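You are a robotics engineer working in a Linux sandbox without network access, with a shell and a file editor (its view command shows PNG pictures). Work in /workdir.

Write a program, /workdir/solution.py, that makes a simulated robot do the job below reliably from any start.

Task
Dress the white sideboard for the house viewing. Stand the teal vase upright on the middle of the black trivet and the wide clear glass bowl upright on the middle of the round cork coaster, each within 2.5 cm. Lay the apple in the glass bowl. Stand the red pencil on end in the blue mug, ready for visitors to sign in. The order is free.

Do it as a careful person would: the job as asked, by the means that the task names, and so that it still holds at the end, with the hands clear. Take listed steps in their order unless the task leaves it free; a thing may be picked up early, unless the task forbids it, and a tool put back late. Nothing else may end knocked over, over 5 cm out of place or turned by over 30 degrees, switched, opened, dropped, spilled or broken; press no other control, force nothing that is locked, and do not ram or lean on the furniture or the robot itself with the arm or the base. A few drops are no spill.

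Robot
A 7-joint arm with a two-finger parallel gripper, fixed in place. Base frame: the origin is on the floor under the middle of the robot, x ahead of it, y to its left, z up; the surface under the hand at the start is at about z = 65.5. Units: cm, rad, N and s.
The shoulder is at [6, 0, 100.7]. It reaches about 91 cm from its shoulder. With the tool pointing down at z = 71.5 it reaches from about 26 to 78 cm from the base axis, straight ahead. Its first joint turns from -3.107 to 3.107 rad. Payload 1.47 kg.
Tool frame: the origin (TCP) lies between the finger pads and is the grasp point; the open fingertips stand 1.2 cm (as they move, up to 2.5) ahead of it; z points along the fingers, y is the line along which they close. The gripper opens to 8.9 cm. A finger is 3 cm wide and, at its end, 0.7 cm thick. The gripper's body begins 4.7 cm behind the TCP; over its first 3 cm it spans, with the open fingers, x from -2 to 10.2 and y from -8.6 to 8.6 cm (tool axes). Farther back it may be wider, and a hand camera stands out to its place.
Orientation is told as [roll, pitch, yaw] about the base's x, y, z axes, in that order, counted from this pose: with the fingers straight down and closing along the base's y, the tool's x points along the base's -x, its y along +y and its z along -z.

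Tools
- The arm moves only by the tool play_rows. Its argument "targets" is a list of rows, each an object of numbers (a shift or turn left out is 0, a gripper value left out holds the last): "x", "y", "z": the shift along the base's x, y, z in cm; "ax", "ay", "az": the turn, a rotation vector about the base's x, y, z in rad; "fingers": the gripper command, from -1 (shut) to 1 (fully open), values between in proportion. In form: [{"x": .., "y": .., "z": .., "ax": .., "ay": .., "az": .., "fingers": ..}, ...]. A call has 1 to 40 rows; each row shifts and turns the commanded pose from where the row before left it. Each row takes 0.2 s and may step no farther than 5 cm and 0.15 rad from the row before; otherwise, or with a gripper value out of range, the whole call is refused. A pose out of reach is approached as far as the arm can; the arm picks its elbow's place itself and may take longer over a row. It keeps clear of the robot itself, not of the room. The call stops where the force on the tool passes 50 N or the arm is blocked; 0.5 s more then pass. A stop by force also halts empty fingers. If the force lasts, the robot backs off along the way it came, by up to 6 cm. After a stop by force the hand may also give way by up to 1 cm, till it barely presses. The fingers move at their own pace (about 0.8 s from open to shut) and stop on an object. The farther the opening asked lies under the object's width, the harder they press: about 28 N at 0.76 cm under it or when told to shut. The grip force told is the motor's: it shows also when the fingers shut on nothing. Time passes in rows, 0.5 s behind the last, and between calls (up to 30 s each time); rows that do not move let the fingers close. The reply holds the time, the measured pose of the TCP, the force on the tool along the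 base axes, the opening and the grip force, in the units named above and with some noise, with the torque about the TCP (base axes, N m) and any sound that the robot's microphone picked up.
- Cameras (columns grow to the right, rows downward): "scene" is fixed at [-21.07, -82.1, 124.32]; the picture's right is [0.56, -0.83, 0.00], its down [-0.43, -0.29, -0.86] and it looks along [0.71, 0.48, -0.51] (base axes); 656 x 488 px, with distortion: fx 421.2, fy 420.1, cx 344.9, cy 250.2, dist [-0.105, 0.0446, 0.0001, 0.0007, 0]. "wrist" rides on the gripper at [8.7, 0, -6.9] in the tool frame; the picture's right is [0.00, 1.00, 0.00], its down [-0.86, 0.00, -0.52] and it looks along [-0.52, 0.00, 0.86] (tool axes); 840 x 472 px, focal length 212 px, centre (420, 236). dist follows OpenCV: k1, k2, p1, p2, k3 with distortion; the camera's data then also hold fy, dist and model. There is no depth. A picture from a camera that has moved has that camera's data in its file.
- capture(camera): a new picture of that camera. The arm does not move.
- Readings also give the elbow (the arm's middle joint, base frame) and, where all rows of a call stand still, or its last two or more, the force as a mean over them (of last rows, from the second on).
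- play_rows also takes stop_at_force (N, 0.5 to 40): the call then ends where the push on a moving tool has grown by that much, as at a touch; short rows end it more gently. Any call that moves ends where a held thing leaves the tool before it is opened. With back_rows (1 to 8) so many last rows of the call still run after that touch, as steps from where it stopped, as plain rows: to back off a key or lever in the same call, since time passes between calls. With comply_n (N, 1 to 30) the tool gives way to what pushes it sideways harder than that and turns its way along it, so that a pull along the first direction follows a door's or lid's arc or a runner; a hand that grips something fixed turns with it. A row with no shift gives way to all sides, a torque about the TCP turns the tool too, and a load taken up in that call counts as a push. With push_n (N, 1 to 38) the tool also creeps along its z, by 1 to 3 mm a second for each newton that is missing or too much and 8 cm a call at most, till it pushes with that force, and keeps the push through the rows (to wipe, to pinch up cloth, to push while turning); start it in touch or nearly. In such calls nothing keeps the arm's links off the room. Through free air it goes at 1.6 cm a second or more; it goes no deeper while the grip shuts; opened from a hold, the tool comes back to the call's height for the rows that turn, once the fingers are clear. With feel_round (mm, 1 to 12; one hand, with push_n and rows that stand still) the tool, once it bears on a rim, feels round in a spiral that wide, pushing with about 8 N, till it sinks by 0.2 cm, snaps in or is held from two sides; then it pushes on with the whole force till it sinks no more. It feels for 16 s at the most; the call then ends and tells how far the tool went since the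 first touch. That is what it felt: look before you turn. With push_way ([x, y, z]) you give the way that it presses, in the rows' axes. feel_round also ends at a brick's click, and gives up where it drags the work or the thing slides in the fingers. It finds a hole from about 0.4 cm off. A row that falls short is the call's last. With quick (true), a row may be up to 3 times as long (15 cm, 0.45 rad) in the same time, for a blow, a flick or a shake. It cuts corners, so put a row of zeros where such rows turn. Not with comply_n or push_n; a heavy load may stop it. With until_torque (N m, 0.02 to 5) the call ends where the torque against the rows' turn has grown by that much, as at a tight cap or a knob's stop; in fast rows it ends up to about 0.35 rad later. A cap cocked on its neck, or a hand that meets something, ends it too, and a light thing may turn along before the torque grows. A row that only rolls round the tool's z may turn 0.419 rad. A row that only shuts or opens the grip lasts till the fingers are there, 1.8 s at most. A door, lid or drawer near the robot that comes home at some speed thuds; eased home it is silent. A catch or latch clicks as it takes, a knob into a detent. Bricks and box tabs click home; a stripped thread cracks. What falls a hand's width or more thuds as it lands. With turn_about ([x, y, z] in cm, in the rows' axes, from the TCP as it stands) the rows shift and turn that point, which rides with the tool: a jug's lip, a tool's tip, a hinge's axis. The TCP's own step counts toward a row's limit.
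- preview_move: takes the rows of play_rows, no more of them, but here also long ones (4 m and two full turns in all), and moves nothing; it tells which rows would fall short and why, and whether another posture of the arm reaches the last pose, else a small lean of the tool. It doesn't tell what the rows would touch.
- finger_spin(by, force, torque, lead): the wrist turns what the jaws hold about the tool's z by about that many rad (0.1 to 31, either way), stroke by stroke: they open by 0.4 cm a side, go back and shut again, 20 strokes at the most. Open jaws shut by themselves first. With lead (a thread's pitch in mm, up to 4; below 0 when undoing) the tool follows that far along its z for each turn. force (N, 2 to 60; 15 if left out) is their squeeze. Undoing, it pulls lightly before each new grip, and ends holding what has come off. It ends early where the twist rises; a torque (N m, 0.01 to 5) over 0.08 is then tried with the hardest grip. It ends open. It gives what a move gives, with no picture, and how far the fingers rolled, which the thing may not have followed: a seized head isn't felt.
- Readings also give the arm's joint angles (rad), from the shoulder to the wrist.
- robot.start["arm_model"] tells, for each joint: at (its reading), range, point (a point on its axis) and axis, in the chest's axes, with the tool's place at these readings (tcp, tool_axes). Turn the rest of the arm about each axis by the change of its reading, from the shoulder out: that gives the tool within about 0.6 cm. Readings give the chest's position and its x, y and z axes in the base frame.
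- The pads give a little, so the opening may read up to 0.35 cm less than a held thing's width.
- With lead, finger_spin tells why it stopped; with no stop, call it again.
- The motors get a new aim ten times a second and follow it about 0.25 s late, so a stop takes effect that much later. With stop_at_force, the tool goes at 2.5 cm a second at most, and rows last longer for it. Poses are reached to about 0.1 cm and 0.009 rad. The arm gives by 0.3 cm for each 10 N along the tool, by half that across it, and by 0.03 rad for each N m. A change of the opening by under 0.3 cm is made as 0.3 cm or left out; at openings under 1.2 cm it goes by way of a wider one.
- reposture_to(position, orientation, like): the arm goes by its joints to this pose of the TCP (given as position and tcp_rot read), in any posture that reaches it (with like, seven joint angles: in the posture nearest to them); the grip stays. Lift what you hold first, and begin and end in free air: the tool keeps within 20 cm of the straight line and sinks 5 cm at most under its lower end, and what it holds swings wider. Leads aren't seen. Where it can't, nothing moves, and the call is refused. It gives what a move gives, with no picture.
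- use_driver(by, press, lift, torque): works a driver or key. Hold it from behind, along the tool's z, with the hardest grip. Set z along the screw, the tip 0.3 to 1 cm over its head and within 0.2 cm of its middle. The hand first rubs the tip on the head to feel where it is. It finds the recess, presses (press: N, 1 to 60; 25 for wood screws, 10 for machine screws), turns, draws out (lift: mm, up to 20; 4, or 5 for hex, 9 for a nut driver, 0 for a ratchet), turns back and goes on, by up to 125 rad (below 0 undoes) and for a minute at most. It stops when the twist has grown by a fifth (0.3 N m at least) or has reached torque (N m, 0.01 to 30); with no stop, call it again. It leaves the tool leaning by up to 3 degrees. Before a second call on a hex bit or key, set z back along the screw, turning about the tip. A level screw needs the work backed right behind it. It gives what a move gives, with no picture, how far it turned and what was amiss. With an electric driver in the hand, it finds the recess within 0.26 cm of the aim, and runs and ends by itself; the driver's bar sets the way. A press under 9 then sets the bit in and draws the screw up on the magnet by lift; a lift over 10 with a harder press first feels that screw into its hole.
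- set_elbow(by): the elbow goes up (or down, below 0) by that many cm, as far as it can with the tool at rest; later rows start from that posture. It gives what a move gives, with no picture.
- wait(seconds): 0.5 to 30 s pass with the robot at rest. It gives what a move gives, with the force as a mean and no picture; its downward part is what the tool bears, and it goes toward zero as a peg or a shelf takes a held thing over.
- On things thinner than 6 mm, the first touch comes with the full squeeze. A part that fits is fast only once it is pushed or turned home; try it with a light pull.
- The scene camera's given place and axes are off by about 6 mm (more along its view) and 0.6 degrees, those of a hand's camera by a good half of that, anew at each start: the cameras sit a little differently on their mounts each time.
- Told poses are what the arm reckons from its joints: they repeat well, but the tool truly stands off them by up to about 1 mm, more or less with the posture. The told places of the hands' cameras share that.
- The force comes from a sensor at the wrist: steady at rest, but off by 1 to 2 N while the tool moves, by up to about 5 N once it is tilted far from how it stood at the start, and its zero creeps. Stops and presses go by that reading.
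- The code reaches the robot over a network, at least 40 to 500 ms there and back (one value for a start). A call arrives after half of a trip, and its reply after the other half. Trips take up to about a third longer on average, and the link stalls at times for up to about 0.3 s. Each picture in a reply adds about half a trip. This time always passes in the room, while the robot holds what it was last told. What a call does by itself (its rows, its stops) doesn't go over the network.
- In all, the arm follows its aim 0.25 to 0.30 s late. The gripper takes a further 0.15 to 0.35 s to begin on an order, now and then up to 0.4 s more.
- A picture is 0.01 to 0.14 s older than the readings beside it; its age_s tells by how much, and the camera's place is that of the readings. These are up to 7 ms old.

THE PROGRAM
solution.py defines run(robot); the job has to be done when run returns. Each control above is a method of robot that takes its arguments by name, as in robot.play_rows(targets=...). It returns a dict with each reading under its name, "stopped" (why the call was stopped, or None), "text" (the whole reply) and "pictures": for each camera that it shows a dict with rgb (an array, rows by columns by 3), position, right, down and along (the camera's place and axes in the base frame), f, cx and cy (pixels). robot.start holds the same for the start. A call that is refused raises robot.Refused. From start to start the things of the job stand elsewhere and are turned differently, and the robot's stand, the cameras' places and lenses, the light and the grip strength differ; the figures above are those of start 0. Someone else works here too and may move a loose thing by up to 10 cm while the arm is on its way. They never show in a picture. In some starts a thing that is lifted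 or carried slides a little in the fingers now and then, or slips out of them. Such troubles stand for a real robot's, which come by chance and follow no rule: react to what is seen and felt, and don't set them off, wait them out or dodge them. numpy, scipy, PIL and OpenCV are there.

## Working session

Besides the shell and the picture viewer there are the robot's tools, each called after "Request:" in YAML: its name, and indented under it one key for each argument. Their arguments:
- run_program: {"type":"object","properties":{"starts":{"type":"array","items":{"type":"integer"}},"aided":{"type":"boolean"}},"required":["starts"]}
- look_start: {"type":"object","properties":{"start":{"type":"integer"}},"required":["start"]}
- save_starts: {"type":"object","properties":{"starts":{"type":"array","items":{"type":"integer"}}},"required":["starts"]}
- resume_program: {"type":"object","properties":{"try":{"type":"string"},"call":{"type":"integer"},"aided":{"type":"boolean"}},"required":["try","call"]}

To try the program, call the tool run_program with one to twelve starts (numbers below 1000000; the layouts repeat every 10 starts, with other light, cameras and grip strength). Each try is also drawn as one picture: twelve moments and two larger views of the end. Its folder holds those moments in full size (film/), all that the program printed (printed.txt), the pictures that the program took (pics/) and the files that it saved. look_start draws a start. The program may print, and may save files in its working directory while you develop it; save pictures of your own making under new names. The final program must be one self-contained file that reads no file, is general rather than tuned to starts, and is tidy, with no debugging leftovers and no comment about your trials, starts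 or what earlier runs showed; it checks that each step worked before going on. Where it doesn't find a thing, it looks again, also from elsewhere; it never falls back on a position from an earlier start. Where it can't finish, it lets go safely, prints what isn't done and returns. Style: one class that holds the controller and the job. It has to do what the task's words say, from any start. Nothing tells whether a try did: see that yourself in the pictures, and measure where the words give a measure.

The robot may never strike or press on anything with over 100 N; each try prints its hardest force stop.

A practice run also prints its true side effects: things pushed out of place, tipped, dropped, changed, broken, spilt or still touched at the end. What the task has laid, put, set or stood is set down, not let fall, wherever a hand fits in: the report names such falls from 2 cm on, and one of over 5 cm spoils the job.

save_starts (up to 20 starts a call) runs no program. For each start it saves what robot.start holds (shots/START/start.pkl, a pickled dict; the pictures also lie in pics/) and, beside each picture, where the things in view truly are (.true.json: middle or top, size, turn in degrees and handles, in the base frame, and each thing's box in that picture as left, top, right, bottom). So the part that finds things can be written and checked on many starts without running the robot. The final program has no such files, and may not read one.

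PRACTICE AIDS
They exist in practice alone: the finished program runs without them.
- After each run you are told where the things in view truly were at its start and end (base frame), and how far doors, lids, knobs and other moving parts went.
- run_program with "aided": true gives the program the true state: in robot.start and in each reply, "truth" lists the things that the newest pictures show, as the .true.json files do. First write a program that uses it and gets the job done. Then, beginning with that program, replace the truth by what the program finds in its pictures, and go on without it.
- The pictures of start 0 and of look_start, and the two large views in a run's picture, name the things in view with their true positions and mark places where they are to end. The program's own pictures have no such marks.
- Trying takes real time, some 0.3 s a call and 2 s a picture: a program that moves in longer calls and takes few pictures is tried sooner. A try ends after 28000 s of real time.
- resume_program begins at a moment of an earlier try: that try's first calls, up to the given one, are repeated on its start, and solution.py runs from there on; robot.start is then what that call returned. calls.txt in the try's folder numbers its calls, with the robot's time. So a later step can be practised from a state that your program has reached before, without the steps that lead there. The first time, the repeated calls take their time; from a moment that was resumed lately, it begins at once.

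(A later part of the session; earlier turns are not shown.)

View /workdir/viz/a.png

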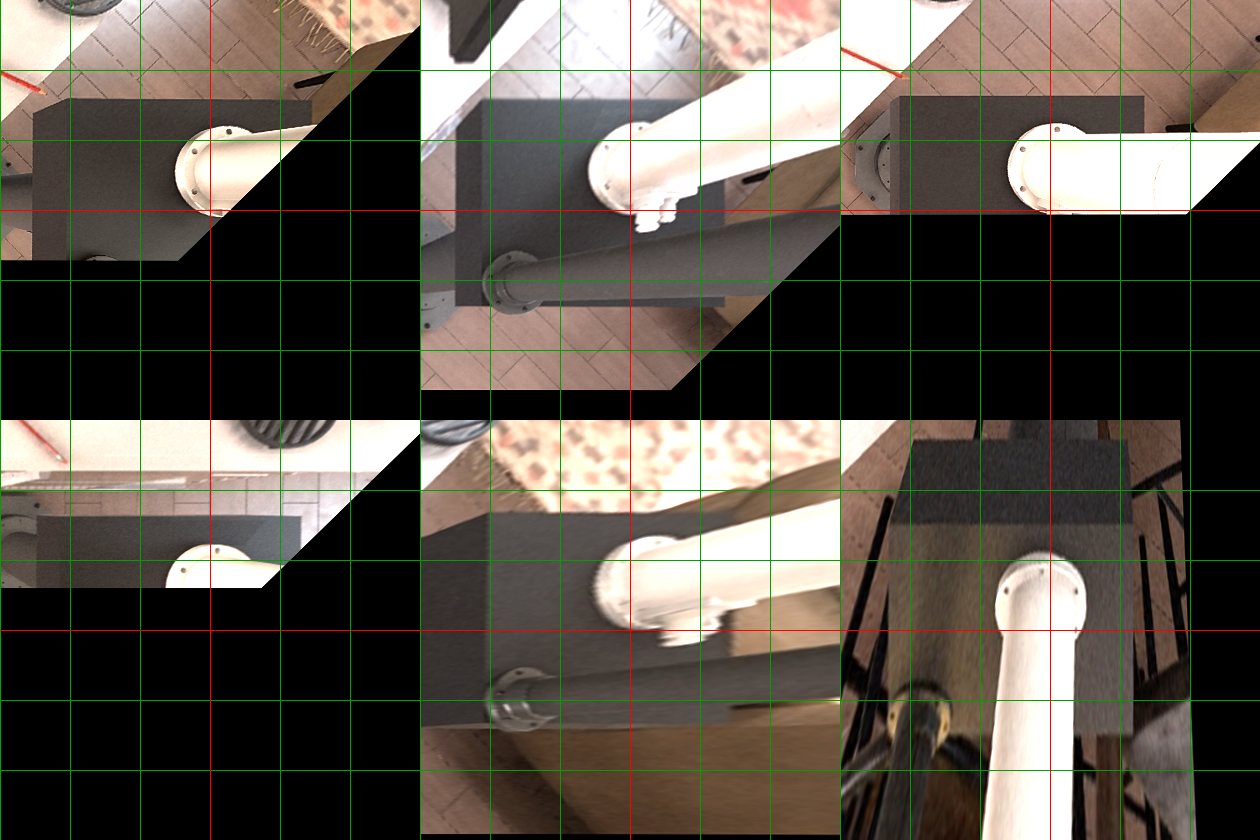

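```bash
cd /workdir; mkdir -p src; cat > src/10_head.py <<'E'
"""Dress the sideboard: vase on the trivet, bowl on the coaster, apple in the bowl, pencil in the mug.

Lengths are in cm and angles in rad.  A tool pose is (x, y, z, heading, roll, pitch): the heading is
the bearing of the hand's camera side, the pitch leans the fingers toward that side and the roll leans
them to its left.  Every thing is a solid of revolution, placed by its foot and its axis.
"""
from itertools import product
from types import SimpleNamespace

import cv2
import numpy as np
from scipy.spatial.transform import Rotation

UP = np.array([0.0, 0.0, 1.0])
TOP_Z = 65.5
TOP_HALF = np.array([25.0, 60.0])
WALL_GAP = 1.0
PEDESTAL = np.array([[-14.0, -14.0, 0.0], [16.5, 21.5, 74.0]])
FULL_OPENING = 8.9

# Outlines as (radius, height), from the foot up.
OUTLINE = {name: np.array(points, float) for name, points in {
    "vase": [(3.0, 0), (5.3, 5.0), (5.35, 6.5), (5.05, 12.0), (4.6, 13.2), (2.0, 16.8), (2.1, 21.0)],
    "mug": [(3.6, 0), (3.9, 0.6), (3.9, 9.5)],
    "trivet": [(9.0, 1.0), (9.0, 1.8)],
    "coaster": [(5.0, 0), (5.0, 0.6)],
    "apple": [(1.9, 0), (3.0, 0.9), (3.6, 2.3), (3.75, 3.6), (3.5, 5.0), (2.9, 6.0), (2.1, 6.5)],
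    "tin": [(5.8, 0), (6.15, 0.6), (6.15, 9.0), (5.3, 10.8), (5.3, 13.1)],
    "bowl": [(3.2, 0), (4.6, 1.2), (5.6, 3.0), (5.88, 4.5), (5.7, 6.0), (5.2, 7.95)],
    "dish": [(2.0, 0), (3.55, 2.9)],
    "pencil": [(0.4, 0), (0.4, 17.2)],
}.items()}
HEIGHT = {name: outline[-1, 1] for name, outline in OUTLINE.items()}
MUG_HANDLE = 3.8

# For each thing to move: where it goes, how far above that thing's foot it comes to rest, the opening
# to take it with, the openings that tell a good hold, and the opening to let it go with.
JOB = {
    "vase": SimpleNamespace(goal="trivet", rest=1.8, opening=8.0, held=(3.2, 5.0), release=7.0),
    "bowl": SimpleNamespace(goal="coaster", rest=0.6, opening=4.0, held=(0.1, 1.8), release=3.0),
    "apple": SimpleNamespace(goal="bowl", rest=0.7, opening=FULL_OPENING, held=(5.8, 8.0), release=7.9),
    "pencil": SimpleNamespace(goal="mug", rest=1.0, opening=3.5, held=(0.3, 1.2), release=3.0),
}
HOVER = 11.0
CARRY = 3.0
PENCIL_LEAN = 0.2


def unit(vector):
    return vector / np.maximum(np.linalg.norm(vector, axis=-1, keepdims=True), 1e-9)


def wrap(angle):
    return (angle + np.pi) % (2 * np.pi) - np.pi


def level(bearing):
    """Level unit vectors with these bearings."""
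    return np.stack([np.cos(bearing), np.sin(bearing), np.zeros_like(bearing)], axis=-1)


def tool_axes(poses):
    """The tool's x, y and z axes, as columns, at each pose."""
    angles = poses[..., 3:] * [1, 1, -1]
    return Rotation.from_euler("ZXY", angles).as_matrix() * [1, -1, -1]


def from_tool(poses, points):
    """Points of the tool frame in the base frame, for each pose."""
    return poses[..., None, :3] + points @ np.swapaxes(tool_axes(poses), -1, -2)


def moved(poses, back=0.0, up=0.0):
    """The poses drawn back along the fingers and raised."""
    result = poses.copy()
    result[..., :3] += up * UP - back * tool_axes(poses)[..., 2]
    return result


def frame_about(axis):
    """Rows of an orthonormal frame whose last is this axis."""
    first = unit(np.cross(np.eye(3)[np.argmin(np.abs(axis))], axis))
    return np.array([first, np.cross(axis, first), axis])


def rings(name, thing, around=16, spacing=1.5):
    """Points on a thing's surface, ring by ring from the foot up."""
    outline = OUTLINE[name]
    heights = np.union1d(outline[:, 1], np.arange(outline[0, 1], HEIGHT[name], spacing))
    radii = np.interp(heights, outline[:, 1], outline[:, 0])
    circle = level(np.linspace(0, 2 * np.pi, around, endpoint=False))
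    local = radii[:, None, None] * circle + heights[:, None, None] * UP
    return thing.foot + local @ frame_about(thing.axis)


def tip_reach(opening):
    """How far the fingertips stand ahead of the TCP."""
    return np.interp(opening, [0, 1.5, 4.0, 6.0, 7.5, 8.9], [2.5, 2.55, 2.45, 2.15, 1.8, 1.2])


def hand_boxes(opening):
    """The fingers and the rest of the hand, as boxes of (x, y, z) ranges in the tool frame."""
    tip, inner = tip_reach(opening), opening / 2
    elbow = np.interp(opening, [0, 4.0, 7.5, 8.9], [5.3, 7.1, 8.4, 8.7])
    fingers = [((-1.55, 1.55), (inner, inner + 0.7), (tip - 1.1, tip)),
               ((-1.55, 1.55), (inner, inner + 1.35), (tip - 4.3, tip - 1.1))]
    links = [((-1.5, 1.5), (inner - 0.3, inner + 2.2), (tip - 6.2, tip - 4.3)),
             ((-0.8, 0.8), (inner + 1.0, elbow), (tip - 9.0, tip - 6.0))]
    body = [((-2.8, 2.8), (-5.2, 5.2), (-10.0, -4.7)), ((-3.8, 3.8), (-5.0, 5.0), (-15.0, -10.0)),
            ((-6.0, -3.0), (-1.9, 1.9), (-12.0, -8.2)), ((7.3, 11.0), (-2.0, 2.0), (-10.2, -6.7))]
    fingers, links = (side + [(x, (-y[1], -y[0]), z) for x, y, z in side] for side in (fingers, links))
    return fingers, links + body


def box_points(boxes, spacing=2.6):
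    """A grid of points through each box."""
    return np.array([point for box in boxes for point in product(
        *(np.linspace(low, high, 2 + int((high - low) / spacing)) for low, high in box))])

E
cat > src/30_class.py <<'E'

class SideboardDresser:
    """Finds the things with the hand's camera, plans the hand's way among them and does the job."""

    def __init__(self, robot):
        self.robot = robot
        model, chest = robot.start["arm_model"], np.array(robot.start["chest position"])
        self.arm = SimpleNamespace(
            at=np.array(model["at"]), limits=np.array(model["range"]).T, points=model["point"] + chest,
            axes=unit(np.array(model["axis"])), tcp=model["tcp"] + chest, tool=np.array(model["tool_axes"]).T)
        self.top = None
        self.things = {}
        self.load = None
        self.read(robot.start)

    # ---- The arm's geometry

    def bearing(self, points):
        """The bearing of points as seen from the shoulder."""
        offset = points[..., :2] - self.arm.points[0, :2]
        return np.arctan2(offset[..., 1], offset[..., 0])

    def forward(self, joints):
        """TCP, tool axes, joint points and joint axes for each row of joint angles."""
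        turn, shift = np.tile(np.eye(3), (len(joints), 1, 1)), np.zeros((len(joints), 3))
        points, axes = [], []
        for point, axis, change in zip(self.arm.points, self.arm.axes, (joints - self.arm.at).T):
            points.append(turn @ point + shift)
            axes.append(turn @ axis)
            turn = turn @ Rotation.from_rotvec(np.outer(change, axis)).as_matrix()
            shift = points[-1] - turn @ point
        return turn @ self.arm.tcp + shift, turn @ self.arm.tool, np.stack(points, 1), np.stack(axes, 1)

    def inverse(self, poses):
        """Elbow-up joint angles for each pose, and the room they leave to the arm's limits."""
        bearing, wanted = self.bearing(poses), tool_axes(poses)
        joints = np.tile([0.0, 0.4, 0.0, 1.7, 0.0, 1.1, 0.0], (len(poses), 1))
        joints[:, 0], joints[:, 6] = bearing, bearing - poses[:, 3]
        joints[:, 5] -= poses[:, 5] * np.cos(joints[:, 6])
        for step in range(24):
            tcp, tool, points, axes = self.forward(joints)
            twist = Rotation.from_matrix(wanted @ tool.transpose(0, 2, 1)).as_rotvec()
            error = np.hstack([(poses[:, :3] - tcp) / 30, twist])
            jacobian = np.concatenate([np.cross(axes, tcp[:, None] - points) / 30, axes], axis=2)
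            ease = -joints * [0, 0, 0.4, 0, 0.2, 0, 0] * (step < 18)
            rest = error - np.einsum("nj,njk->nk", ease, jacobian)
            gram = jacobian.transpose(0, 2, 1) @ jacobian + 1e-3 * np.eye(6)
            change = ease + (jacobian @ np.linalg.solve(gram, rest[..., None]))[..., 0]
            joints += change / np.maximum(np.abs(change).max(axis=1, keepdims=True) / 0.4, 1)
        low = np.maximum(self.arm.limits[0] + 0.2, [-9, -9, -9, 0.7, -9, -1.4, -9])
        room = np.minimum(joints - low, self.arm.limits[1] - 0.2 - joints).min(axis=1)
        return joints, np.where(np.linalg.norm(error, axis=1) < 0.01, room, -1.0)

    # ---- Clearance

    def on_top(self, points):
        """Points along the sideboard top's depth (toward the wall) and length, from its middle."""
        return (points[..., :2] - self.top.middle) @ self.top.axes.T

    def inset(self, points):
        """How far points lie inside the edges of the sideboard's top."""
        return (TOP_HALF - np.abs(self.on_top(points))).min(axis=-1)

    def gaps(self, points, skip=()):
        """Distance from points to the wall, the pedestal and the things."""
        gap = np.maximum(PEDESTAL[0] - points, points - PEDESTAL[1]).max(axis=-1)
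        if self.top:
            gap = np.minimum(gap, TOP_HALF[0] + WALL_GAP - self.on_top(points)[..., 0])
        for name, thing in self.things.items():
            if name in skip or (self.load and name == self.load.name):
                continue
            offset = points - thing.foot
            height = offset @ thing.axis
            radius = np.sqrt(np.maximum(np.einsum("...k,...k", offset, offset) - height ** 2, 0))
            side = radius - np.interp(height, OUTLINE[name][:, 1], OUTLINE[name][:, 0])
            side -= MUG_HANDLE * (name == "mug")
            end = np.maximum(height - HEIGHT[name], -height)
            gap = np.minimum(gap, np.where((side > 0) & (end > 0), np.hypot(side, end), np.maximum(side, end)))
        return gap

    def hand_gap(self, poses, opening, touching=()):
        """Least gap round the hand at each pose.  The fingers may be at the top and the things named."""
        fingers, body = (from_tool(poses, box_points(boxes)) for boxes in hand_boxes(opening))
        gap = np.minimum(self.gaps(body), body[..., 2] - TOP_Z).min(axis=-1)
        return np.minimum(gap, self.gaps(fingers, touching).min(axis=-1))

    def arm_gap(self, joints):
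        """Least gap round the forearm and the wrist in each posture."""
        _, _, points, axes = self.forward(joints)
        links = [(points[:, 4] - back * axes[:, 4], 6.0) for back in (0, 7, 14, 21, 28)]
        links += [(points[:, 6] - back * axes[:, 6], 5.0) for back in (0, 5, 10)]
        return np.min([np.minimum(self.gaps(ball), ball[:, 2] - TOP_Z) - radius for ball, radius in links], axis=0)

    def effort(self, poses, opening, touching=(), backs=(0.0, 4.0, HOVER)):
        """How awkward it is to bring the hand to each pose along its fingers; infinite where it can't be."""
        gap = np.min([self.hand_gap(moved(poses, back), opening, touching) for back in backs], axis=0)
        room, free = np.full(len(poses), -1.0), np.flatnonzero(gap > 0.3)
        if len(free):
            joints, near = self.inverse(poses[free])
            room[free] = np.minimum(near, self.inverse(moved(poses[free], backs[-1]))[1])
            gap[free] = np.minimum(gap[free], self.arm_gap(joints))
        cost = 3 * np.clip(1 - gap / 2.5, 0, None) ** 2 + 2 * np.clip(1 - room / 0.4, 0, None) ** 2
        return np.where((gap > 0.3) & (room > 0), cost, np.inf)

    def route(self, goal):
        """Corners of a clear way to the goal, or None.  A load is kept low and over the top."""
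        start = self.pose
        aside = np.cross(UP, unit((goal - start)[:3] * [1, 1, 0] + 1e-6))
        detours = [(0.5, 0)] + list(product((0.25, 0.5, 0.75), (-24, -15, -8, 8, 15, 24)))
        ways = []
        for lift, (part, offset) in product((0, 2, 4, 7, 11, 16, 24, 32), detours):
            way = start + np.array([0, 0, part, 1, 1])[:, None] * (goal - start)
            way[1:4, 2] = np.maximum(way[1:4, 2], min(start[2], goal[2]) + lift)
            way[2, :3] += offset * aside
            ways.append(way)
        ways = np.array(ways)
        legs = np.diff(ways, axis=1)
        lengths = np.linalg.norm(legs * [1, 1, 1, 10, 10, 10], axis=2)
        plain = lengths.sum(axis=1)
        if self.load:
            plain = plain + 0.15 * (lengths[:, 1:3].sum(axis=1) + 20) * (ways[:, 2, 2] - min(start[2], goal[2]))
        ends = self.way_gap(np.array([start, goal]))
        best, best_cost = None, np.inf
        for index in np.argsort(plain):
            if plain[index] >= best_cost:
                break
            poses = np.vstack([np.linspace(a, b, 2 + int(length / 2))[1:]
                               for a, b, length in zip(ways[index], ways[index, 1:], lengths[index])])
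            gap = self.way_gap(poses)
            cost = plain[index] + 6 * np.sum(np.clip((2.5 if self.load else 4.0) - gap, 0, None) ** 2)
            if self.load:
                cost += 2 * np.sum(np.clip(6 - self.inset(poses), 0, None))
            if gap.min() < min(0.8, ends.min() - 0.2) or cost >= best_cost:
                continue
            joints, room = self.inverse(poses)
            if room.min() > min(0, room[0]) - 0.1 and self.arm_gap(joints).min() > 0:
                best, best_cost = ways[index], cost
        if best is None:
            return None
        straight = np.linalg.norm(np.cross((best[2] - best[1])[:3], (best[3] - best[2])[:3])) < 1e-3
        return best[[1, 3, 4]] if straight else best[1:]

    def way_gap(self, poses):
        """Least gap round the hand and its load at each pose."""
        gap = self.hand_gap(poses, self.opening)
        if self.load:
            load = from_tool(poses, rings(self.load.name, self.load).reshape(-1, 3))
            gap = np.minimum(gap, self.gaps(load).min(axis=-1))
        return gap

    # ---- Moving

    def read(self, reply):
        """Takes in the readings of a reply and tells why the call was stopped, if it was."""
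        self.joints = np.array(reply["joint angles"])
        self.opening = reply["gripper_width"]
        self.force = np.array(reply["ft_force"])
        position = np.array(reply["position"])
        tool = Rotation.from_euler("xyz", reply["tcp_rot"]).as_matrix() * [-1, 1, -1]
        heading, roll, pitch = Rotation.from_matrix(tool * [1, -1, -1]).as_euler("ZXY")
        near = self.bearing(position) - self.joints[6] - self.joints[4] * np.cos(self.joints[5])
        self.pose = np.r_[position, near + wrap(heading - near), roll, -pitch]
        return reply["stopped"]

    def play(self, poses, **options):
        """Plays one row for each step between the poses."""
        tools = tool_axes(poses)
        turns = Rotation.from_matrix(tools[1:] @ tools[:-1].transpose(0, 2, 1)).as_rotvec()
        steps = np.hstack([np.diff(poses[:, :3], axis=0), turns]).tolist()
        rows = [dict(zip(("x", "y", "z", "ax", "ay", "az"), step)) for step in steps]
        return self.read(self.robot.play_rows(targets=rows, **options))

    def glide(self, goal):
        """Goes straight to a pose, easing in and out, and tells whether it got there."""
        stride, turn = (2.0, 0.07) if self.load else (3.0, 0.09)
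        change = goal - self.pose
        rows = max(np.linalg.norm(change[:3]) / stride, np.abs(change[3:]).sum() / turn)
        if rows < 0.03:
            return True
        calls = int(rows // 36) + 1
        for part in np.linspace(self.pose, goal, calls + 1)[1:]:
            share = np.linspace(0, 1, int(rows / calls) + 4)[:, None]
            if self.play(self.pose + share ** 2 * (3 - 2 * share) * (part - self.pose)):
                return False
        return np.linalg.norm((goal - self.pose) * [1, 1, 1, 10, 10, 10]) < 1.0

    def feel(self, goal, stride, force):
        """Creeps straight to a pose and tells whether it touched something on the way."""
        rows = int(np.linalg.norm((goal - self.pose)[:3]) / stride) + 1
        poses = np.linspace(self.pose, goal, rows + 1)
        return any(self.play(poses[first:first + 41], stop_at_force=force) for first in range(0, rows, 40))

    def travel(self, goal):
        """Goes to a pose by a clear way and tells whether it got there."""
        corners = self.route(goal)
        return corners is not None and all(self.glide(corner) for corner in corners)

    def grip(self, opening):
        command = float(np.clip(2 * opening / FULL_OPENING - 1, -1, 1))
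        self.read(self.robot.play_rows(targets=[{"fingers": command}]))

    def straighten_elbow(self):
        """Brings the arm to the elbow-up posture that the plans count on, if the hand is in free air."""
        joints, room = self.inverse(self.pose[None])
        if np.abs(joints[0] - self.joints).max() < 0.35 or room[0] < 0 or self.pose[2] < TOP_Z + 30:
            return
        orientation = Rotation.from_matrix(tool_axes(self.pose) * [-1, 1, -1]).as_euler("xyz")
        try:
            self.read(self.robot.reposture_to(position=self.pose[:3].tolist(), orientation=orientation.tolist(),
                                              like=joints[0].tolist()))
        except self.robot.Refused:
            pass

E
cat > src/20_vision.py <<'E'

def project(view, points):
    """Pixel places of points in a view; far outside it for those behind the camera."""
    local = (points - view.position) @ view.axes.T
    depth = local[..., 2:]
    return np.where(depth > 0.5, view.centre + view.focal * local[..., :2] / np.maximum(depth, 0.5), -1e4)


def sample(image, pixels):
    """The image's values at a two-dimensional array of pixel places; zero outside."""
    return cv2.remap(image, pixels.astype(np.float32), None, cv2.INTER_LINEAR)

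E
cat > src/40_see.py <<'E'
    # ---- Seeing

    def view_of(self, picture):
        """A picture with its camera and the part of it that the hand leaves open."""
        view = SimpleNamespace(
            position=np.array(picture["position"]), focal=picture["f"],
            axes=np.array([picture["right"], picture["down"], picture["along"]]),
            centre=np.array([picture["cx"], picture["cy"]]) - 0.5, rgb=picture["rgb"].astype(np.float32))
        hand = np.zeros(view.rgb.shape[:2], np.uint8)
        fingers, body = hand_boxes(self.opening)
        for box in fingers + body[:5]:
            corners = project(view, from_tool(self.pose, np.array(list(product(*box)))))
            cv2.fillConvexPoly(hand, cv2.convexHull(corners[corners[:, 0] > -1e4].astype(np.int32)), 1)
        view.open = 1.0 - cv2.dilate(hand, np.ones((15, 15), np.uint8)).astype(np.float32)
        return view

    def look(self):
        return self.view_of(self.robot.capture(camera="wrist")["pictures"]["wrist"])

    def find_top(self, views):
        """Fits the sideboard's top: a rectangle that is paler than what lies round it."""
        across = np.arange(-130.0, 131.0)
        grid = np.stack(np.meshgrid(across, across, [TOP_Z], indexing="ij"), axis=-1)[:, :, 0]
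        maps = []
        for view in views:
            pixels = project(view, grid)
            pale = np.log(sample(cv2.GaussianBlur(view.rgb[..., 2], (0, 0), 1.2), pixels) + 10)
            seen = cv2.erode(sample(view.open, pixels), np.ones((3, 3))) > 0.99
            maps.append(np.dstack([pale, seen]).astype(np.float32))
        depth, length = TOP_HALF.astype(int)
        best = -np.inf
        for bearing in np.radians(np.arange(-90, 90.1, 1.0)):
            axes = level(bearing + np.array([0, np.pi / 2]))[:, :2]
            places = (grid[130:, :, :2] @ axes + 130)[..., ::-1]
            rises = np.zeros((2,) + places.shape[:2], np.float32)
            for turned in (sample(both, places) for both in maps):
                rises += np.tanh(np.array(np.gradient(turned[..., 0])) / 0.06) * (turned[..., 1] > 0.99)
            long_side = cv2.boxFilter(rises[0], -1, (2 * length + 1, 1), normalize=False)
            short_side = cv2.boxFilter(rises[1], -1, (1, 2 * depth + 1), normalize=False)
            score = (np.roll(long_side, depth, 0) - np.roll(long_side, -depth, 0)
                     + np.roll(short_side, length, 1) - np.roll(short_side, -length, 1))[35:90, 70:190]
            if score.max() > best:
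                best, middle = score.max(), np.add(np.unravel_index(score.argmax(), score.shape), (35, -60))
                self.top = SimpleNamespace(middle=middle @ axes, axes=axes, score=best)

E
cat > t_top.py <<'E'
import pickle,glob,types,time,sys
exec(''.join(open(f).read() for f in sorted(glob.glob('src/*.py'))))
for s in range(20):
    d=pickle.load(open(f'shots/{s}/start.pkl','rb'))
    j=SideboardDresser(types.SimpleNamespace(start=d))
    v=j.view_of(d['pictures']['wrist']); t=time.time(); j.find_top([v])
    print(s,j.top.middle.round(1),np.degrees(np.arctan2(*j.top.axes[0,::-1])).round(),round(j.top.score),j.on_top(j.pose).round(0),j.on_top(np.zeros(3)).round(0),j.pose.round(2),round(time.time()-t,2))
E
python3 t_top.py
```

```text
0 [ 48.1 -36.8] -45.0 172 [-21.  16.] [-60.  -8.] [ 45.04 -10.71 105.67  -3.14  -0.    -0.  ] 0.52
1 [50. -3.] 0.0 226 [-24.  47.] [-50.   3.] [ 25.98  43.57 103.79   3.14   0.    -0.  ] 0.52
2 [50. -3.] 0.0 140 [-4. -0.] [-50.   3.] [46.23 -3.02 98.19 -3.14  0.   -0.  ] 0.5
3 [43.7 32.5] 44.0 215 [-19.  16.] [-54.   7.] [ 19.07  30.62 103.48   3.14  -0.    -0.  ] 0.54
4 [58.  7.] 0.0 235 [-17.  27.] [-58.  -7.] [ 41.36  33.79 101.68   3.14   0.    -0.  ] 0.54
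5 [29.8 46.9] 44.0 137 [-18. -28.] [-54. -13.] [36.38 14.46 99.71  3.14  0.    0.  ] 0.47
6 [53. 21.] 0.0 233 [ -9. -39.] [-53. -21.] [ 44.34 -18.02 104.68  -3.14   0.    -0.  ] 0.47
7 [54. 12.] 0.0 250 [-17.  -0.] [-54. -12.] [ 37.36  11.79 105.58   3.14   0.    -0.  ] 0.48
8 [36.7 46.6] 46.0 174 [-24. -29.] [-59.  -6.] [ 40.74   8.62 103.13   3.14   0.    -0.  ] 0.5
9 [48. -3.] 0.0 277 [-6. 10.] [-48.   3.] [ 42.31   7.12 106.64   3.14   0.    -0.  ] 0.62
10 [ 46.7 -36.8] -45.0 167 [-6. -2.] [-59.  -7.] [ 40.93 -34.27 106.64  -3.14   0.    -0.  ] 0.61
11 [49. -3.] 0.0 213 [-19.  38.] [-49.   3.] [ 30.17  35.32 103.54   3.14  -0.    -0.  ] 0.65
12 [50. -3.] 0.0 133 [ 1. 14.] [-50.   3.] [50.93 11.49 96.16  3.14  0.   -0.  ] 0.63
13 [43.  31.8] 44.0 201 [-9. 35.] [-53.   7.] [ 11.83  50.51 100.16   3.14   0.    -0.  ] 0.55
14 [59.  6.] 0.0 242 [-23.  25.] [-59.  -6.] [35.54 30.64 97.09  3.14  0.   -0.  ] 0.54
15 [29.1 46.2] 44.0 201 [-23.  25.] [-53. -13.] [ -4.96  48.6  106.4    3.14   0.    -0.  ] 0.51
16 [54. 22.] 0.0 263 [-7.  3.] [-54. -22.] [47.23 24.94 99.87  3.14  0.   -0.  ] 0.51
17 [53. 12.] 0.0 253 [-6. -5.] [-53. -12.] [ 46.74   7.04 102.7    3.14   0.    -0.  ] 0.44
18 [37.6 46. ] 44.0 145 [-23.  -1.] [-59.  -7.] [ 21.84  29.04 102.23   3.14  -0.     0.  ] 0.47
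19 [48. -4.] 0.0 113 [-3. 26.] [-48.   4.] [44.56 22.39 98.7   3.14  0.   -0.  ] 0.45
```

```bash
cd /workdir; cat > src/60_job.py <<'E'
    # ---- Choosing poses

    def headings(self, point):
        """The headings that the last joint allows over a point."""
        return self.bearing(point) + np.radians(np.arange(-165, 166, 15))

    def viewpoint(self, spot, height):
        """A pose from which the camera looks down at a spot from this height over the top."""
        facing = np.arctan2(self.top.axes[0, 1], self.top.axes[0, 0])
        poses = np.array([(0, 0, 0, facing + turn, 0, pitch) for turn, pitch in
                          product((-0.9, -0.45, 0, 0.45, 0.9), np.arange(0.1, 1.3, 0.15))])
        tools = tool_axes(poses)
        sight = tools @ CAMERA_SIGHT
        poses[:, :3] = np.r_[spot[:2], TOP_Z] + sight * height / sight[:, 2:] - tools @ CAMERA_PLACE
        cost = self.effort(poses, FULL_OPENING, backs=(0.0,))
        return poses[np.argmin(cost + np.abs(poses[:, 5] - 0.6) + 0.3 * np.abs(poses[:, 3] - facing))]

    def grasps(self, name):
        """Ways to take a thing: the pose, what it costs in security, and the thing's foot and axis."""
        thing, ways = self.things[name], []

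        def add(angles, point, in_tool, cost, foot=thing.foot, axis=thing.axis):
            pose = np.r_[0, 0, 0, angles]
            pose[:3] = point - tool_axes(pose) @ in_tool
            ways.append((pose, cost, foot, axis))

        if name == "pencil":
            for end, pitch in product((0, 1), (-0.6, -0.5, -0.4, -0.25, 0.25, 0.4, 0.5, 0.6)):
                foot, axis = thing.foot + end * HEIGHT[name] * thing.axis, thing.axis * (1 - 2 * end)
                heading = np.arctan2(*(-np.sign(pitch) * axis)[1::-1])
                heading = self.bearing(foot) + wrap(heading - self.bearing(foot))
                point = np.r_[(foot + 13.0 * axis)[:2], TOP_Z + 0.1]
                add((heading, 0, pitch), point, (-1.55 * np.sign(pitch), 0, tip_reach(0.8)),
                    abs(pitch) + max(0, 3 - self.inset(point)), foot, axis)
            return ways
        for heading, pitch in product(self.headings(thing.foot), np.arange(-0.6, 0.91, 0.15)):
            if name == "vase":
                add((heading, 0, pitch), thing.foot + 19.1 * thing.axis, (0, 0, tip_reach(4.0) - 1.5), pitch ** 2)
            elif name == "apple":
                add((heading, 0, pitch), thing.foot + 3.6 * thing.axis, (0, 0, tip_reach(7.3) - APPLE_BITE),
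                    3 * pitch ** 2)
            else:
                for side in (-1, 1):
                    rim = thing.foot + HEIGHT[name] * UP + side * (4.95 - 0.2 * abs(pitch)) * level(heading + np.pi / 2)
                    slant = 1.55 * abs(np.sin(pitch)) * np.cos(pitch) + 0.5 * BOWL_BITE * np.sin(pitch) * np.tan(pitch)
                    in_tool = (np.sin(pitch) * (0.5 * BOWL_BITE - 1.55 * abs(np.sin(pitch))), 0,
                               tip_reach(0.6) - BOWL_BITE * np.cos(pitch) + slant - BOWL_BITE * np.sin(pitch) * np.tan(pitch))
                    add((heading, side * 0.22, pitch), rim, in_tool, 3 * pitch ** 2)
        return ways

    def held_as(self, name, pose, foot, axis):
        """A thing with its foot and axis told in the frame of the tool at this pose."""
        tool = tool_axes(pose)
        return SimpleNamespace(name=name, foot=(foot - pose[:3]) @ tool, axis=axis @ tool)

    def placings(self, load):
        """Poses that stand the load on its goal, and what each costs."""
        name, job = load.name, JOB[load.name]
        spot = self.things[job.goal].foot + job.rest * UP
        x, y, z = load.axis * [1, -1, -1]
        roll, pitch = np.arctan2(y, np.hypot(x, z)), np.arctan2(x, z)
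        anchor, extra = load.foot, np.zeros(1)
        if name == "apple":
            roll, anchor, spot = 0.0, load.foot + 3.4 * load.axis, spot + 3.4 * UP
            pitches = np.arange(-0.6, 0.91, 0.1)
            extra = 6 * pitches ** 2
        elif name == "pencil":
            pitches = [pitch - np.sign(pitch) * PENCIL_LEAN]
        else:
            pitches = [pitch]
        headings = self.headings(spot)
        poses = np.array([(0, 0, 0, heading, roll, pitch) for heading, pitch in product(headings, pitches)])
        poses[:, :3] = spot - tool_axes(poses) @ anchor
        if name == "apple":
            poses[:, 2] += 2.0
        return poses, np.tile(extra, len(headings)) + self.effort(poses, job.release, (name, job.goal))

    def best_grasp(self, name):
        """The grasp that is easiest both to take the thing and to put it down with, or None."""
        ways = self.grasps(name)
        poses = np.array([way[0] for way in ways])
        costs = np.array([way[1] for way in ways]) + self.effort(poses, JOB[name].opening, (name,))
        costs += 0.1 * np.abs(poses[:, 3] - self.pose[3])
        best, best_cost, known = None, np.inf, {}
        for index in np.argsort(costs):
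            if costs[index] >= best_cost:
                break
            load = self.held_as(name, poses[index], *ways[index][2:])
            key = () if name == "apple" else tuple(load.axis.round(2))
            if key not in known:
                known[key] = self.placings(load)
            ends, end_costs = known[key]
            cost = costs[index] + np.min(end_costs + 0.2 * np.abs(ends[:, 3] - poses[index, 3]))
            if cost < best_cost:
                best, best_cost = SimpleNamespace(pose=poses[index], load=load), cost
        return best

    # ---- The job

    def survey(self):
        """Looks along the whole sideboard and finds what stands on it."""
        views = []
        along = self.on_top(self.pose)[1]
        for offset in np.array([36.0, 0.0, -36.0]) * (1 if along > 0 else -1):
            if self.travel(self.viewpoint(self.top.middle + offset * self.top.axes[1], 42.0)):
                self.straighten_elbow()
            views.append(self.look())
        return views

    def holding(self):
        low, high = JOB[self.load.name].held
        return low < self.opening < high

    def come_to(self, name):
        """Brings the open hand round a thing, following it if it has been moved; gives the grasp or None."""
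        job = JOB[name]
        self.grip(job.opening)
        for _ in range(4):
            grasp, planned = self.best_grasp(name), self.things[name].foot
            if grasp is None or not self.travel(moved(grasp.pose, HOVER)):
                return None
            for back in (HOVER, 4.5):
                if not self.glide(moved(grasp.pose, back)) or not self.track(name, self.look()):
                    self.glide(moved(grasp.pose, HOVER))
                    return None
                shift = self.things[name].foot - planned
                if np.linalg.norm(shift) > 1.5:
                    self.glide(moved(grasp.pose, HOVER))
                    break
                grasp.pose[:3] += shift
                planned = self.things[name].foot
            else:
                return grasp
        return None

    def pick(self, name):
        """Takes a thing and lifts it a little; tells whether it is in the hand."""
        grasp = self.come_to(name)
        if grasp is None:
            return False
        self.glide(moved(grasp.pose, 4.5))
        if name == "pencil":
            self.feel(moved(grasp.pose, 0.7), 0.45, 5)
            if self.feel(moved(grasp.pose, -0.4), 0.08, 3):
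                self.glide(moved(self.pose, up=0.15))
        elif self.feel(grasp.pose, 0.45, 5):
            self.glide(moved(grasp.pose, HOVER))
            return False
        self.grip(0.0)
        self.load = grasp.load
        if self.holding():
            self.glide(moved(self.pose, up=CARRY))
        if self.holding():
            return True
        self.let_go()
        return False

    def let_go(self):
        """Opens the hand and draws it back."""
        name, self.load = self.load.name, None
        self.grip(JOB[name].release)
        self.glide(moved(self.pose, HOVER))

    def put(self, name):
        """Carries the load to its goal and sets it down there; tells whether it did."""
        job = JOB[name]
        rise = HEIGHT[job.goal] - job.rest + 2.0
        for _ in range(4):
            poses, costs = self.placings(self.load)
            costs += 0.2 * np.abs(poses[:, 3] - self.pose[3])
            pose, planned = poses[np.argmin(costs)], self.things[job.goal].foot
            if np.isinf(costs.min()) or not self.travel(moved(pose, up=rise)) or not self.holding():
                return False
            if not self.track(job.goal, self.look()):
                return False
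            shift = self.things[job.goal].foot - planned
            if np.linalg.norm(shift) < 1.5:
                pose[:3] += shift
                break
        self.glide(moved(pose, up=rise))
        if name == "pencil":
            self.feel(moved(pose, up=0.3), 0.45, 4)
        elif not self.feel(moved(pose, up=1.0), 0.4, 4):
            self.feel(moved(pose, up=-2.0), 0.12, 3)
        self.note_load()
        self.let_go()
        return True

    def note_load(self):
        """Enters the load among the things, where the hand has it now."""
        tool = tool_axes(self.pose)
        self.things[self.load.name] = SimpleNamespace(
            foot=self.pose[:3] + tool @ self.load.foot, axis=tool @ self.load.axis)

    def work(self):
        first = self.view_of(self.robot.start["pictures"]["wrist"])
        self.find_top([first])
        views = self.survey()
        self.find_top([first] + views)
        self.find_all(views)
        for name in ("bowl", "apple", "pencil", "vase"):
            for _ in range(3):
                if self.pick(name):
                    if self.put(name):
                        self.track(name, self.look())
                        break
                    self.let_go()
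                self.find_all(self.survey())
        self.find_all(self.survey())


def run(robot):
    SideboardDresser(robot).work()
E
python3 - <<'E'
import re
p='/workdir/src/10_head.py'; s=open(p).read()
s=s.replace("FULL_OPENING = 8.9\n","FULL_OPENING = 8.9\nCAMERA_PLACE = np.array([8.7, 0.0, -6.9])\nCAMERA_SIGHT = np.array([-0.52, 0.0, 0.855])\n")
s=s.replace("PENCIL_LEAN = 0.2\n","PENCIL_LEAN = 0.2\nAPPLE_BITE = 0.4\nBOWL_BITE = 2.8\n")
open(p,'w').write(s)
p='/workdir/src/60_job.py'; s=open(p).read()
a=s.index("                    slant = 1.55"); b=s.index("                    add((heading, side * 0.22")
s=s[:a]+"""                    corner = Rotation.from_euler("ZX", (heading, side * 0.22)).apply(
                        [BOWL_BITE * np.tan(pitch) / 2 - np.copysign(1.55, pitch) * np.cos(pitch), 0, -BOWL_BITE])
                    add((heading, side * 0.22, pitch), rim + corner, (-np.copysign(1.55, pitch), 0, tip_reach(0.6)),
                        3 * pitch ** 2)
"""+s[s.index("        return ways\n\n    def held_as"):]
open(p,'w').write(s)
E
cat > dev.py <<'E'


# ======== development wrapper ========
import pickle, time
np.set_printoptions(precision=2, suppress=True, linewidth=200)
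TRUE = {"teal vase": "vase", "trivet": "trivet", "glass candle bowl": "bowl", "coaster": "coaster", "apple": "apple",
        "pencil": "pencil", "mug": "mug", "candle tin": "tin", "small dish": "dish"}

def true_things(truth):
    out = {}
    for t in truth or []:
        n = TRUE.get(t["name"])
        if not n or (n in out and "top" in t): continue
        axis = UP.copy()
        if "top" in t:
            foot = np.array(t["top"]) - HEIGHT[n] * UP
        else:
            foot = np.r_[t["centre"][:2], t["foot_top_z"][0]]
            if n == "mug":
                d = np.array(t["handles"][0]) - t["centre"]; d[2] = 0
                foot -= 1.9 * unit(d)
            if n == "pencil":
                dz = max(t["foot_top_z"][1] - t["foot_top_z"][0] - 0.8, 0) / 17.2
                axis = level(np.radians(float(t["yaw"])))
                if dz > 0.1: axis = axis * np.sqrt(max(1 - dz * dz, 0)) + dz * UP
                foot = np.array(t["centre"]) - 8.6 * axis
        out[n] = SimpleNamespace(foot=foot, axis=axis, raw=t)
    return out

class Spy:
    def __init__(s, robot):
        s.r, s.start, s.Refused, s.n, s.truth, s.last = robot, robot.start, robot.Refused, 0, robot.start.get("truth"), robot.start
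    def __getattr__(s, k):
        def f(**a):
            s.n += 1
            r = getattr(s.r, k)(**a)
            if k == "capture": s.truth = r.get("truth")
            elif k != "preview_move":
                s.last = r
                snd = [l for l in r["text"].split("\n") if not l.startswith(("time_s", "position", "tcp_rot", "ft_force", "mean force", "wrist_torque", "gripper_width", "grasp_force", "joint", "elbow", "chest"))]
                if r["stopped"] or snd: print("   !", s.n, k, r["time_s"], r["stopped"], snd, r["position"], r["ft_force"], r["gripper_width"])
            return r
        return f

class Dev(SideboardDresser):
    def __init__(s, robot):
        s.log = []; s.seen = {}
        super().__init__(Spy(robot))
    def view_of(s, picture):
        v = super().view_of(picture)
        v.truth = true_things(s.robot.truth)
        s.log.append(dict(picture={k: x for k, x in picture.items() if k != "rgb"}, rgb=cv2.imencode(".png", picture["rgb"])[1], pose=s.pose.copy(), opening=s.opening, truth=s.robot.truth,
                          load=s.load, top=s.top, call=s.robot.n, things=dict(s.things)))
        for n, t in v.truth.items():
            if n in s.seen and np.linalg.norm(t.foot - s.seen[n].foot) > 0.25 or (s.load and s.load.name == n):
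                extra = ""
                if s.load and s.load.name == n:
                    extra = "in hand centre %s expected %s" % ((np.array(t.raw["centre"]) - s.pose[:3]) @ tool_axes(s.pose), s.load.foot + s.load.axis * HEIGHT[n] / 2)
                print("   * pic", len(s.log) - 1, "call", s.robot.n, n, t.raw.get("centre", t.raw.get("top")), "tilt", t.raw.get("tilt"), "z", t.raw.get("foot_top_z"), extra)
            s.seen[n] = t
        return v
    if USE_TRUTH:
        def find_all(s, views):
            for v in views: s.things.update(v.truth)
        def track(s, name, view):
            s.things.update({n: t for n, t in view.truth.items() if not (s.load and s.load.name == n)})
            return name in s.things

def traced(name):
    f = getattr(Dev, name)
    def g(s, *a, **k):
        t = time.time(); r = f(s, *a, **k)
        show = lambda x: x if isinstance(x, (str, float, int, np.ndarray, bool, np.bool_, type(None))) else x.pose if hasattr(x, "pose") else x.foot if hasattr(x, "foot") else type(x).__name__
        if name == "glide" and r: return r
        if name == "route" and r is not None: print("  route", r[:-1, :3].round(0).tolist(), r[-1], "%.1fs" % (time.time() - t)); return r
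        print("  " * (name not in ("pick", "put")) + name, *[show(x) for x in a], "->", show(r), "| call", s.robot.n, *(("at", s.pose, "w", s.opening, "F", s.force, "q", s.joints) if name in ("pick", "put", "feel", "glide") else ("w", s.opening) if name == "grip" else ()))
        return r
    setattr(Dev, name, g)
for _n in TRACE: traced(_n)

def run(robot):
    d = Dev(robot)
    try: d.work()
    finally:
        for e in d.log:
            for k in ("load", "top"): e[k] = e[k] and vars(e[k])
            e["things"] = {n: vars(t) for n, t in e["things"].items()}
        pickle.dump(d.log, open("log.pkl", "wb"))
E
cat > build.sh <<'E'
#!/bin/bash
# usage: build.sh final | truth | dev
cd /workdir
cat src/*.py > solution.py
if [ "$1" != final ]; then
  echo "USE_TRUTH = $([ "$1" = truth ] && echo True || echo False)" >> solution.py
  echo 'TRACE = "pick put route glide feel grip best_grasp".split()' >> solution.py
  cat dev.py >> solution.py
fi
python3 -m py_compile solution.py
E
chmod +x build.sh; ./build.sh truth
cat > t_plan.py <<'E'
import pickle,glob,types,time,sys,json
exec(open('solution.py').read())
for s in range(10):
    d=pickle.load(open(f'shots/{s}/start.pkl','rb'))
    j=SideboardDresser(types.SimpleNamespace(start=d))
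    v=j.view_of(d['pictures']['wrist']); j.find_top([v])
    for k in (s+10,s):
        for c in ('scene','wrist'): j.things.update(true_things(json.load(open(f'shots/{k}/pics/000_{c}.true.json'))['things']))
    print('---',s,list(j.things))
    for o in (36,0,-36):
        p=j.viewpoint(j.top.middle+o*j.top.axes[1],42); r=j.route(p); print(' view',p,r is not None,end=''); j.pose=p
    print()
    for n in ('bowl','apple','pencil','vase'):
        if JOB[n].goal not in j.things: continue
        t=time.time(); g=j.best_grasp(n)
        if g is None: print(n,None); continue
        j.pose=moved(g.pose,up=CARRY); j.load=g.load; j.opening=np.mean(JOB[n].held)
        P,c=j.placings(g.load); c+=0.2*np.abs(P[:,3]-j.pose[3]); p=P[np.argmin(c)]
        r=j.route(moved(p,up=HEIGHT[JOB[n].goal]-JOB[n].rest+2))
        print(' ',n,g.pose,j.effort(g.pose[None],JOB[n].opening,(n,)),p,round(c.min(),2),None if r is None else (len(r),round(r[1,2]-g.pose[2],1)),round(time.time()-t,1))
        j.pose=p; j.note_load(); j.load=None; j.pose=moved(p,HOVER)
E
python3 t_plan.py
```

```text
--- 0 ['vase', 'trivet', 'bowl', 'coaster', 'apple', 'pencil', 'mug', 'tin']
 view [70.74 -8.51 97.07 -0.79  0.    0.55] True view [ 45.28 -33.97  97.07  -0.79   0.     0.55] True view [ 19.83 -59.42  97.07  -0.79   0.     0.55] True
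bowl None
  apple [68.4  -2.1  70.55 -0.03  0.    0.  ] [0.] [87.51 -0.59 73.05 -0.01  0.    0.5 ] 3.6 (4, np.float64(7.0)) 2.1
  pencil [ 31.71 -27.34  68.43   0.86   0.    -0.25] [0.] [ 58.   -49.59  78.88   0.29  -0.     1.12] 0.11 (4, np.float64(19.0)) 1.7
  vase [ 40.31 -66.48  85.46  -0.31   0.     0.45] [0.] [ 16.91 -52.87  87.26  -0.31  -0.     0.45] 0.0 (3, np.float64(5.0)) 0.9
--- 1 ['vase', 'trivet', 'bowl', 'coaster', 'apple', 'pencil', 'mug']
 view [46.04 33.   97.07  0.    0.    0.55] True view [50.87 -3.   97.76  0.    0.    0.4 ] True view [ 46.04 -39.    97.07   0.     0.     0.55] True
  bowl [38.44 50.89 73.38  0.66  0.22  0.15] [0.] [62.73 42.29 73.98  0.84  0.22  0.15] 0.03 (3, np.float64(2.6)) 1.4
  apple [45.8  25.8  70.55  1.1   0.    0.  ] [0.] [66.35 38.81 73.81  1.1   0.    0.2 ] 0.32 (4, np.float64(5.4)) 1.5
  pencil [33.5  24.28 68.43  0.82  0.   -0.25] [0.] [ 66.22 -25.91  78.88   0.38   0.     1.12] 0.09 (4, np.float64(14.0)) 1.6
  vase [ 58.37 -42.65  85.54   0.37   0.     0.15] [0.] [ 36.37 -21.76  87.34   0.43   0.     0.15] 0.02 (3, np.float64(5.0)) 1.0
--- 2 ['vase', 'trivet', 'bowl', 'coaster', 'apple', 'pencil', 'mug', 'tin']
 view [46.04 33.   97.07  0.    0.    0.55] True view [50.87 -3.   97.76  0.    0.    0.4 ] True view [ 46.04 -39.    97.07   0.     0.     0.55] True
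  bowl [32.33 47.81 73.18 -0.03  0.22  0.  ] [0.] [62.12 40.31 73.78  0.04  0.22  0.  ] 0.01 (3, np.float64(2.6)) 1.3
  apple [39.5  28.5  70.55 -0.08  0.    0.  ] [0.] [62.3  35.3  73.85  0.04  0.   -0.  ] 0.02 (4, np.float64(5.4)) 2.0
  pencil [45.05 18.17 68.43  0.63  0.   -0.25] [0.] [ 63.03 -10.56  78.88   0.87  -0.     1.12] 0.07 (4, np.float64(19.0)) 2.1
  vase [ 66.61 -30.61  85.51   0.85   0.     0.3 ] [0.05] [ 46.64 -28.73  87.31   0.96   0.     0.3 ] 0.02 (3, np.float64(5.0)) 1.0
--- 3 ['vase', 'trivet', 'bowl', 'coaster', 'apple', 'pencil', 'mug', 'tin']
 view [15.85 55.62 97.07  0.77  0.    0.55] True view [40.86 29.72 97.07  0.77  0.    0.55] True view [65.87  3.83 97.07  0.77  0.    0.55] True
  bowl [ 8.64 74.   73.51  1.73  0.22  0.3 ] [0.] [39.31 58.92 74.11  1.79  0.22  0.3 ] 0.01 (4, np.float64(2.7)) 2.0
  apple [13.1  54.7  70.55  3.27  0.    0.  ] [0.] [43.68 60.23 73.81  3.36  0.   -0.2 ] 0.34 (4, np.float64(5.4)) 1.4
pencil None
  vase [74.26 16.65 85.51  2.59  0.   -0.3 ] [0.] [42.29 12.29 87.31  2.41 -0.   -0.3 ] 0.06 (3, np.float64(5.0)) 1.0
--- 4 ['vase', 'trivet', 'bowl', 'coaster', 'apple', 'pencil', 'mug', 'tin']
 view [54.04 43.   97.07  0.    0.    0.55] True view [54.04  7.   97.07  0.    0.    0.55] True view [ 54.04 -29.    97.07   0.     0.     0.55] True
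bowl None
  apple [38.6  54.9  70.55  0.77  0.    0.  ] [0.] [58.97 57.93 73.12  0.83  0.    0.4 ] 1.66 (4, np.float64(5.2)) 2.3
  pencil [41.91 10.14 68.43 -0.86  0.   -0.25] [0.] [79.58  5.8  78.88  0.08  0.    1.12] 0.84 (4, np.float64(14.0)) 3.1
  vase [ 74.92 -10.82  85.51   0.9    0.     0.3 ] [0.05] [ 43.84 -14.63  87.31   0.95  -0.     0.3 ] 0.01 (3, np.float64(5.0)) 1.1
--- 5 ['vase', 'trivet', 'bowl', 'coaster', 'apple', 'pencil', 'mug', 'dish', 'tin']
 view [ 1.96 70.01 97.07  0.77  0.    0.55] True view [26.96 44.11 97.07  0.77  0.    0.55] True view [51.97 18.22 97.07  0.77  0.    0.55] True
bowl None
  apple [ 5.3  49.1  70.55  1.58  0.    0.  ] [0.] [ 9.37 80.31 73.05  1.53  0.    0.5 ] 2.67 (4, np.float64(5.2)) 1.9
  pencil [11.65 44.95 68.53  0.77  0.    0.4 ] [0.] [39.28 55.01 79.33 -0.8   0.   -0.97] 0.31 (4, np.float64(19.0)) 2.3
  vase [73.19 27.04 85.51 -1.97  0.   -0.3 ] [0.] [44.8  16.54 87.31 -1.95 -0.   -0.3 ] 0.0 (3, np.float64(5.0)) 0.8
--- 6 ['vase', 'trivet', 'bowl', 'coaster', 'apple', 'pencil', 'mug', 'tin', 'dish']
 view [49.04 57.   97.07  0.    0.    0.55] True view [49.04 21.   97.07  0.    0.    0.55] True view [ 49.04 -15.    97.07   0.     0.     0.55] True
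  bowl [45.45 63.43 73.38  0.18  0.22  0.15] [0.01] [53.28 40.39 73.98  0.11  0.22  0.15] 0.01 (3, np.float64(2.6)) 1.2
  apple [40.5  25.1  70.55  0.11  0.    0.  ] [0.] [54.   35.5  73.85  0.11  0.   -0.  ] 0.0 (4, np.float64(10.0)) 2.0
  pencil [34.34 -0.41 68.56  1.4   0.   -0.5 ] [0.11] [66.59  0.54 79.62  1.32 -0.    0.87] 0.02 (4, np.float64(19.0)) 1.8
  vase [ 72.45 -19.73  85.51  -2.64   0.    -0.3 ] [0.] [ 48.04 -16.41  87.31  -2.72  -0.    -0.3 ] 0.02 (3, np.float64(3.8)) 1.1
--- 7 ['vase', 'trivet', 'bowl', 'coaster', 'apple', 'pencil', 'mug', 'tin']
 view [50.04 48.   97.07  0.    0.    0.55] True view [50.04 12.   97.07  0.    0.    0.55] True view [ 50.04 -24.    97.07   0.     0.     0.55] True
  bowl [46.73 27.25 73.51  0.49  0.22  0.3 ] [0.] [67.96 40.01 74.11  0.51  0.22  0.3 ] 0.0 (3, np.float64(2.6)) 1.7
  apple [41.2  45.4  70.55  0.91  0.    0.  ] [0.] [70.43 35.62 73.81  1.03  0.    0.2 ] 0.49 (4, np.float64(5.4)) 1.6
  pencil [38.8  27.22 68.43  1.57  0.   -0.25] [0.] [66.74  7.51 78.88  1.43 -0.    1.12] 0.03 (4, np.float64(19.0)) 1.7
  vase [ 71.98 -27.13  85.38   0.66   0.     0.6 ] [0.] [ 36.77 -24.52  87.18   0.65  -0.     0.6 ] 0.0 (3, np.float64(5.0)) 0.8
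--- 8 ['vase', 'trivet', 'bowl', 'coaster', 'apple', 'pencil', 'mug', 'tin', 'dish']
 view [ 8.02 68.77 97.07  0.8   0.    0.55] True view [33.92 43.76 97.07  0.8   0.    0.55] True view [59.81 18.75 97.07  0.8   0.    0.55] True
  bowl [ 6.58 74.17 73.38  1.24  0.22  0.15] [0.08] [25.9  59.09 73.98  1.17  0.22  0.15] 0.01 (3, np.float64(2.6)) 1.3
  apple [18.7  42.2  70.55  1.28  0.    0.  ] [0.] [30.5  57.3  73.85  1.17  0.   -0.  ] 0.02 (4, np.float64(7.0)) 2.3
pencil None
  vase [69.81 31.73 85.51  1.25  0.    0.3 ] [0.] [48.7  18.44 87.31  1.2  -0.    0.3 ] 0.01 (3, np.float64(5.0)) 1.1
--- 9 ['vase', 'trivet', 'bowl', 'coaster', 'apple', 'pencil', 'mug', 'tin']
 view [44.04 33.   97.07  0.    0.    0.55] True view [48.87 -3.   97.76  0.    0.    0.4 ] True view [ 44.04 -39.    97.07   0.     0.     0.55] True
  bowl [62.71 46.23 73.38  0.62  0.22  0.15] [1.17] [60.65 14.73 73.98  0.71  0.22  0.15] 0.02 (4, np.float64(2.8)) 1.1
  apple [39.3  22.9  70.55  0.86  0.    0.  ] [0.] [64.   11.1  73.85  0.97  0.   -0.  ] 0.08 (4, np.float64(5.4)) 1.7
  pencil [32.68 12.87 68.43  0.66  0.   -0.25] [0.06] [ 65.69 -18.3   78.88   0.75   0.     1.12] 0.02 (4, np.float64(14.0)) 1.7
  vase [ 56.56 -46.31  85.54   0.05   0.     0.15] [0.] [ 33.36 -31.29  87.34  -0.06  -0.     0.15] 0.02 (3, np.float64(5.0)) 1.0
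```

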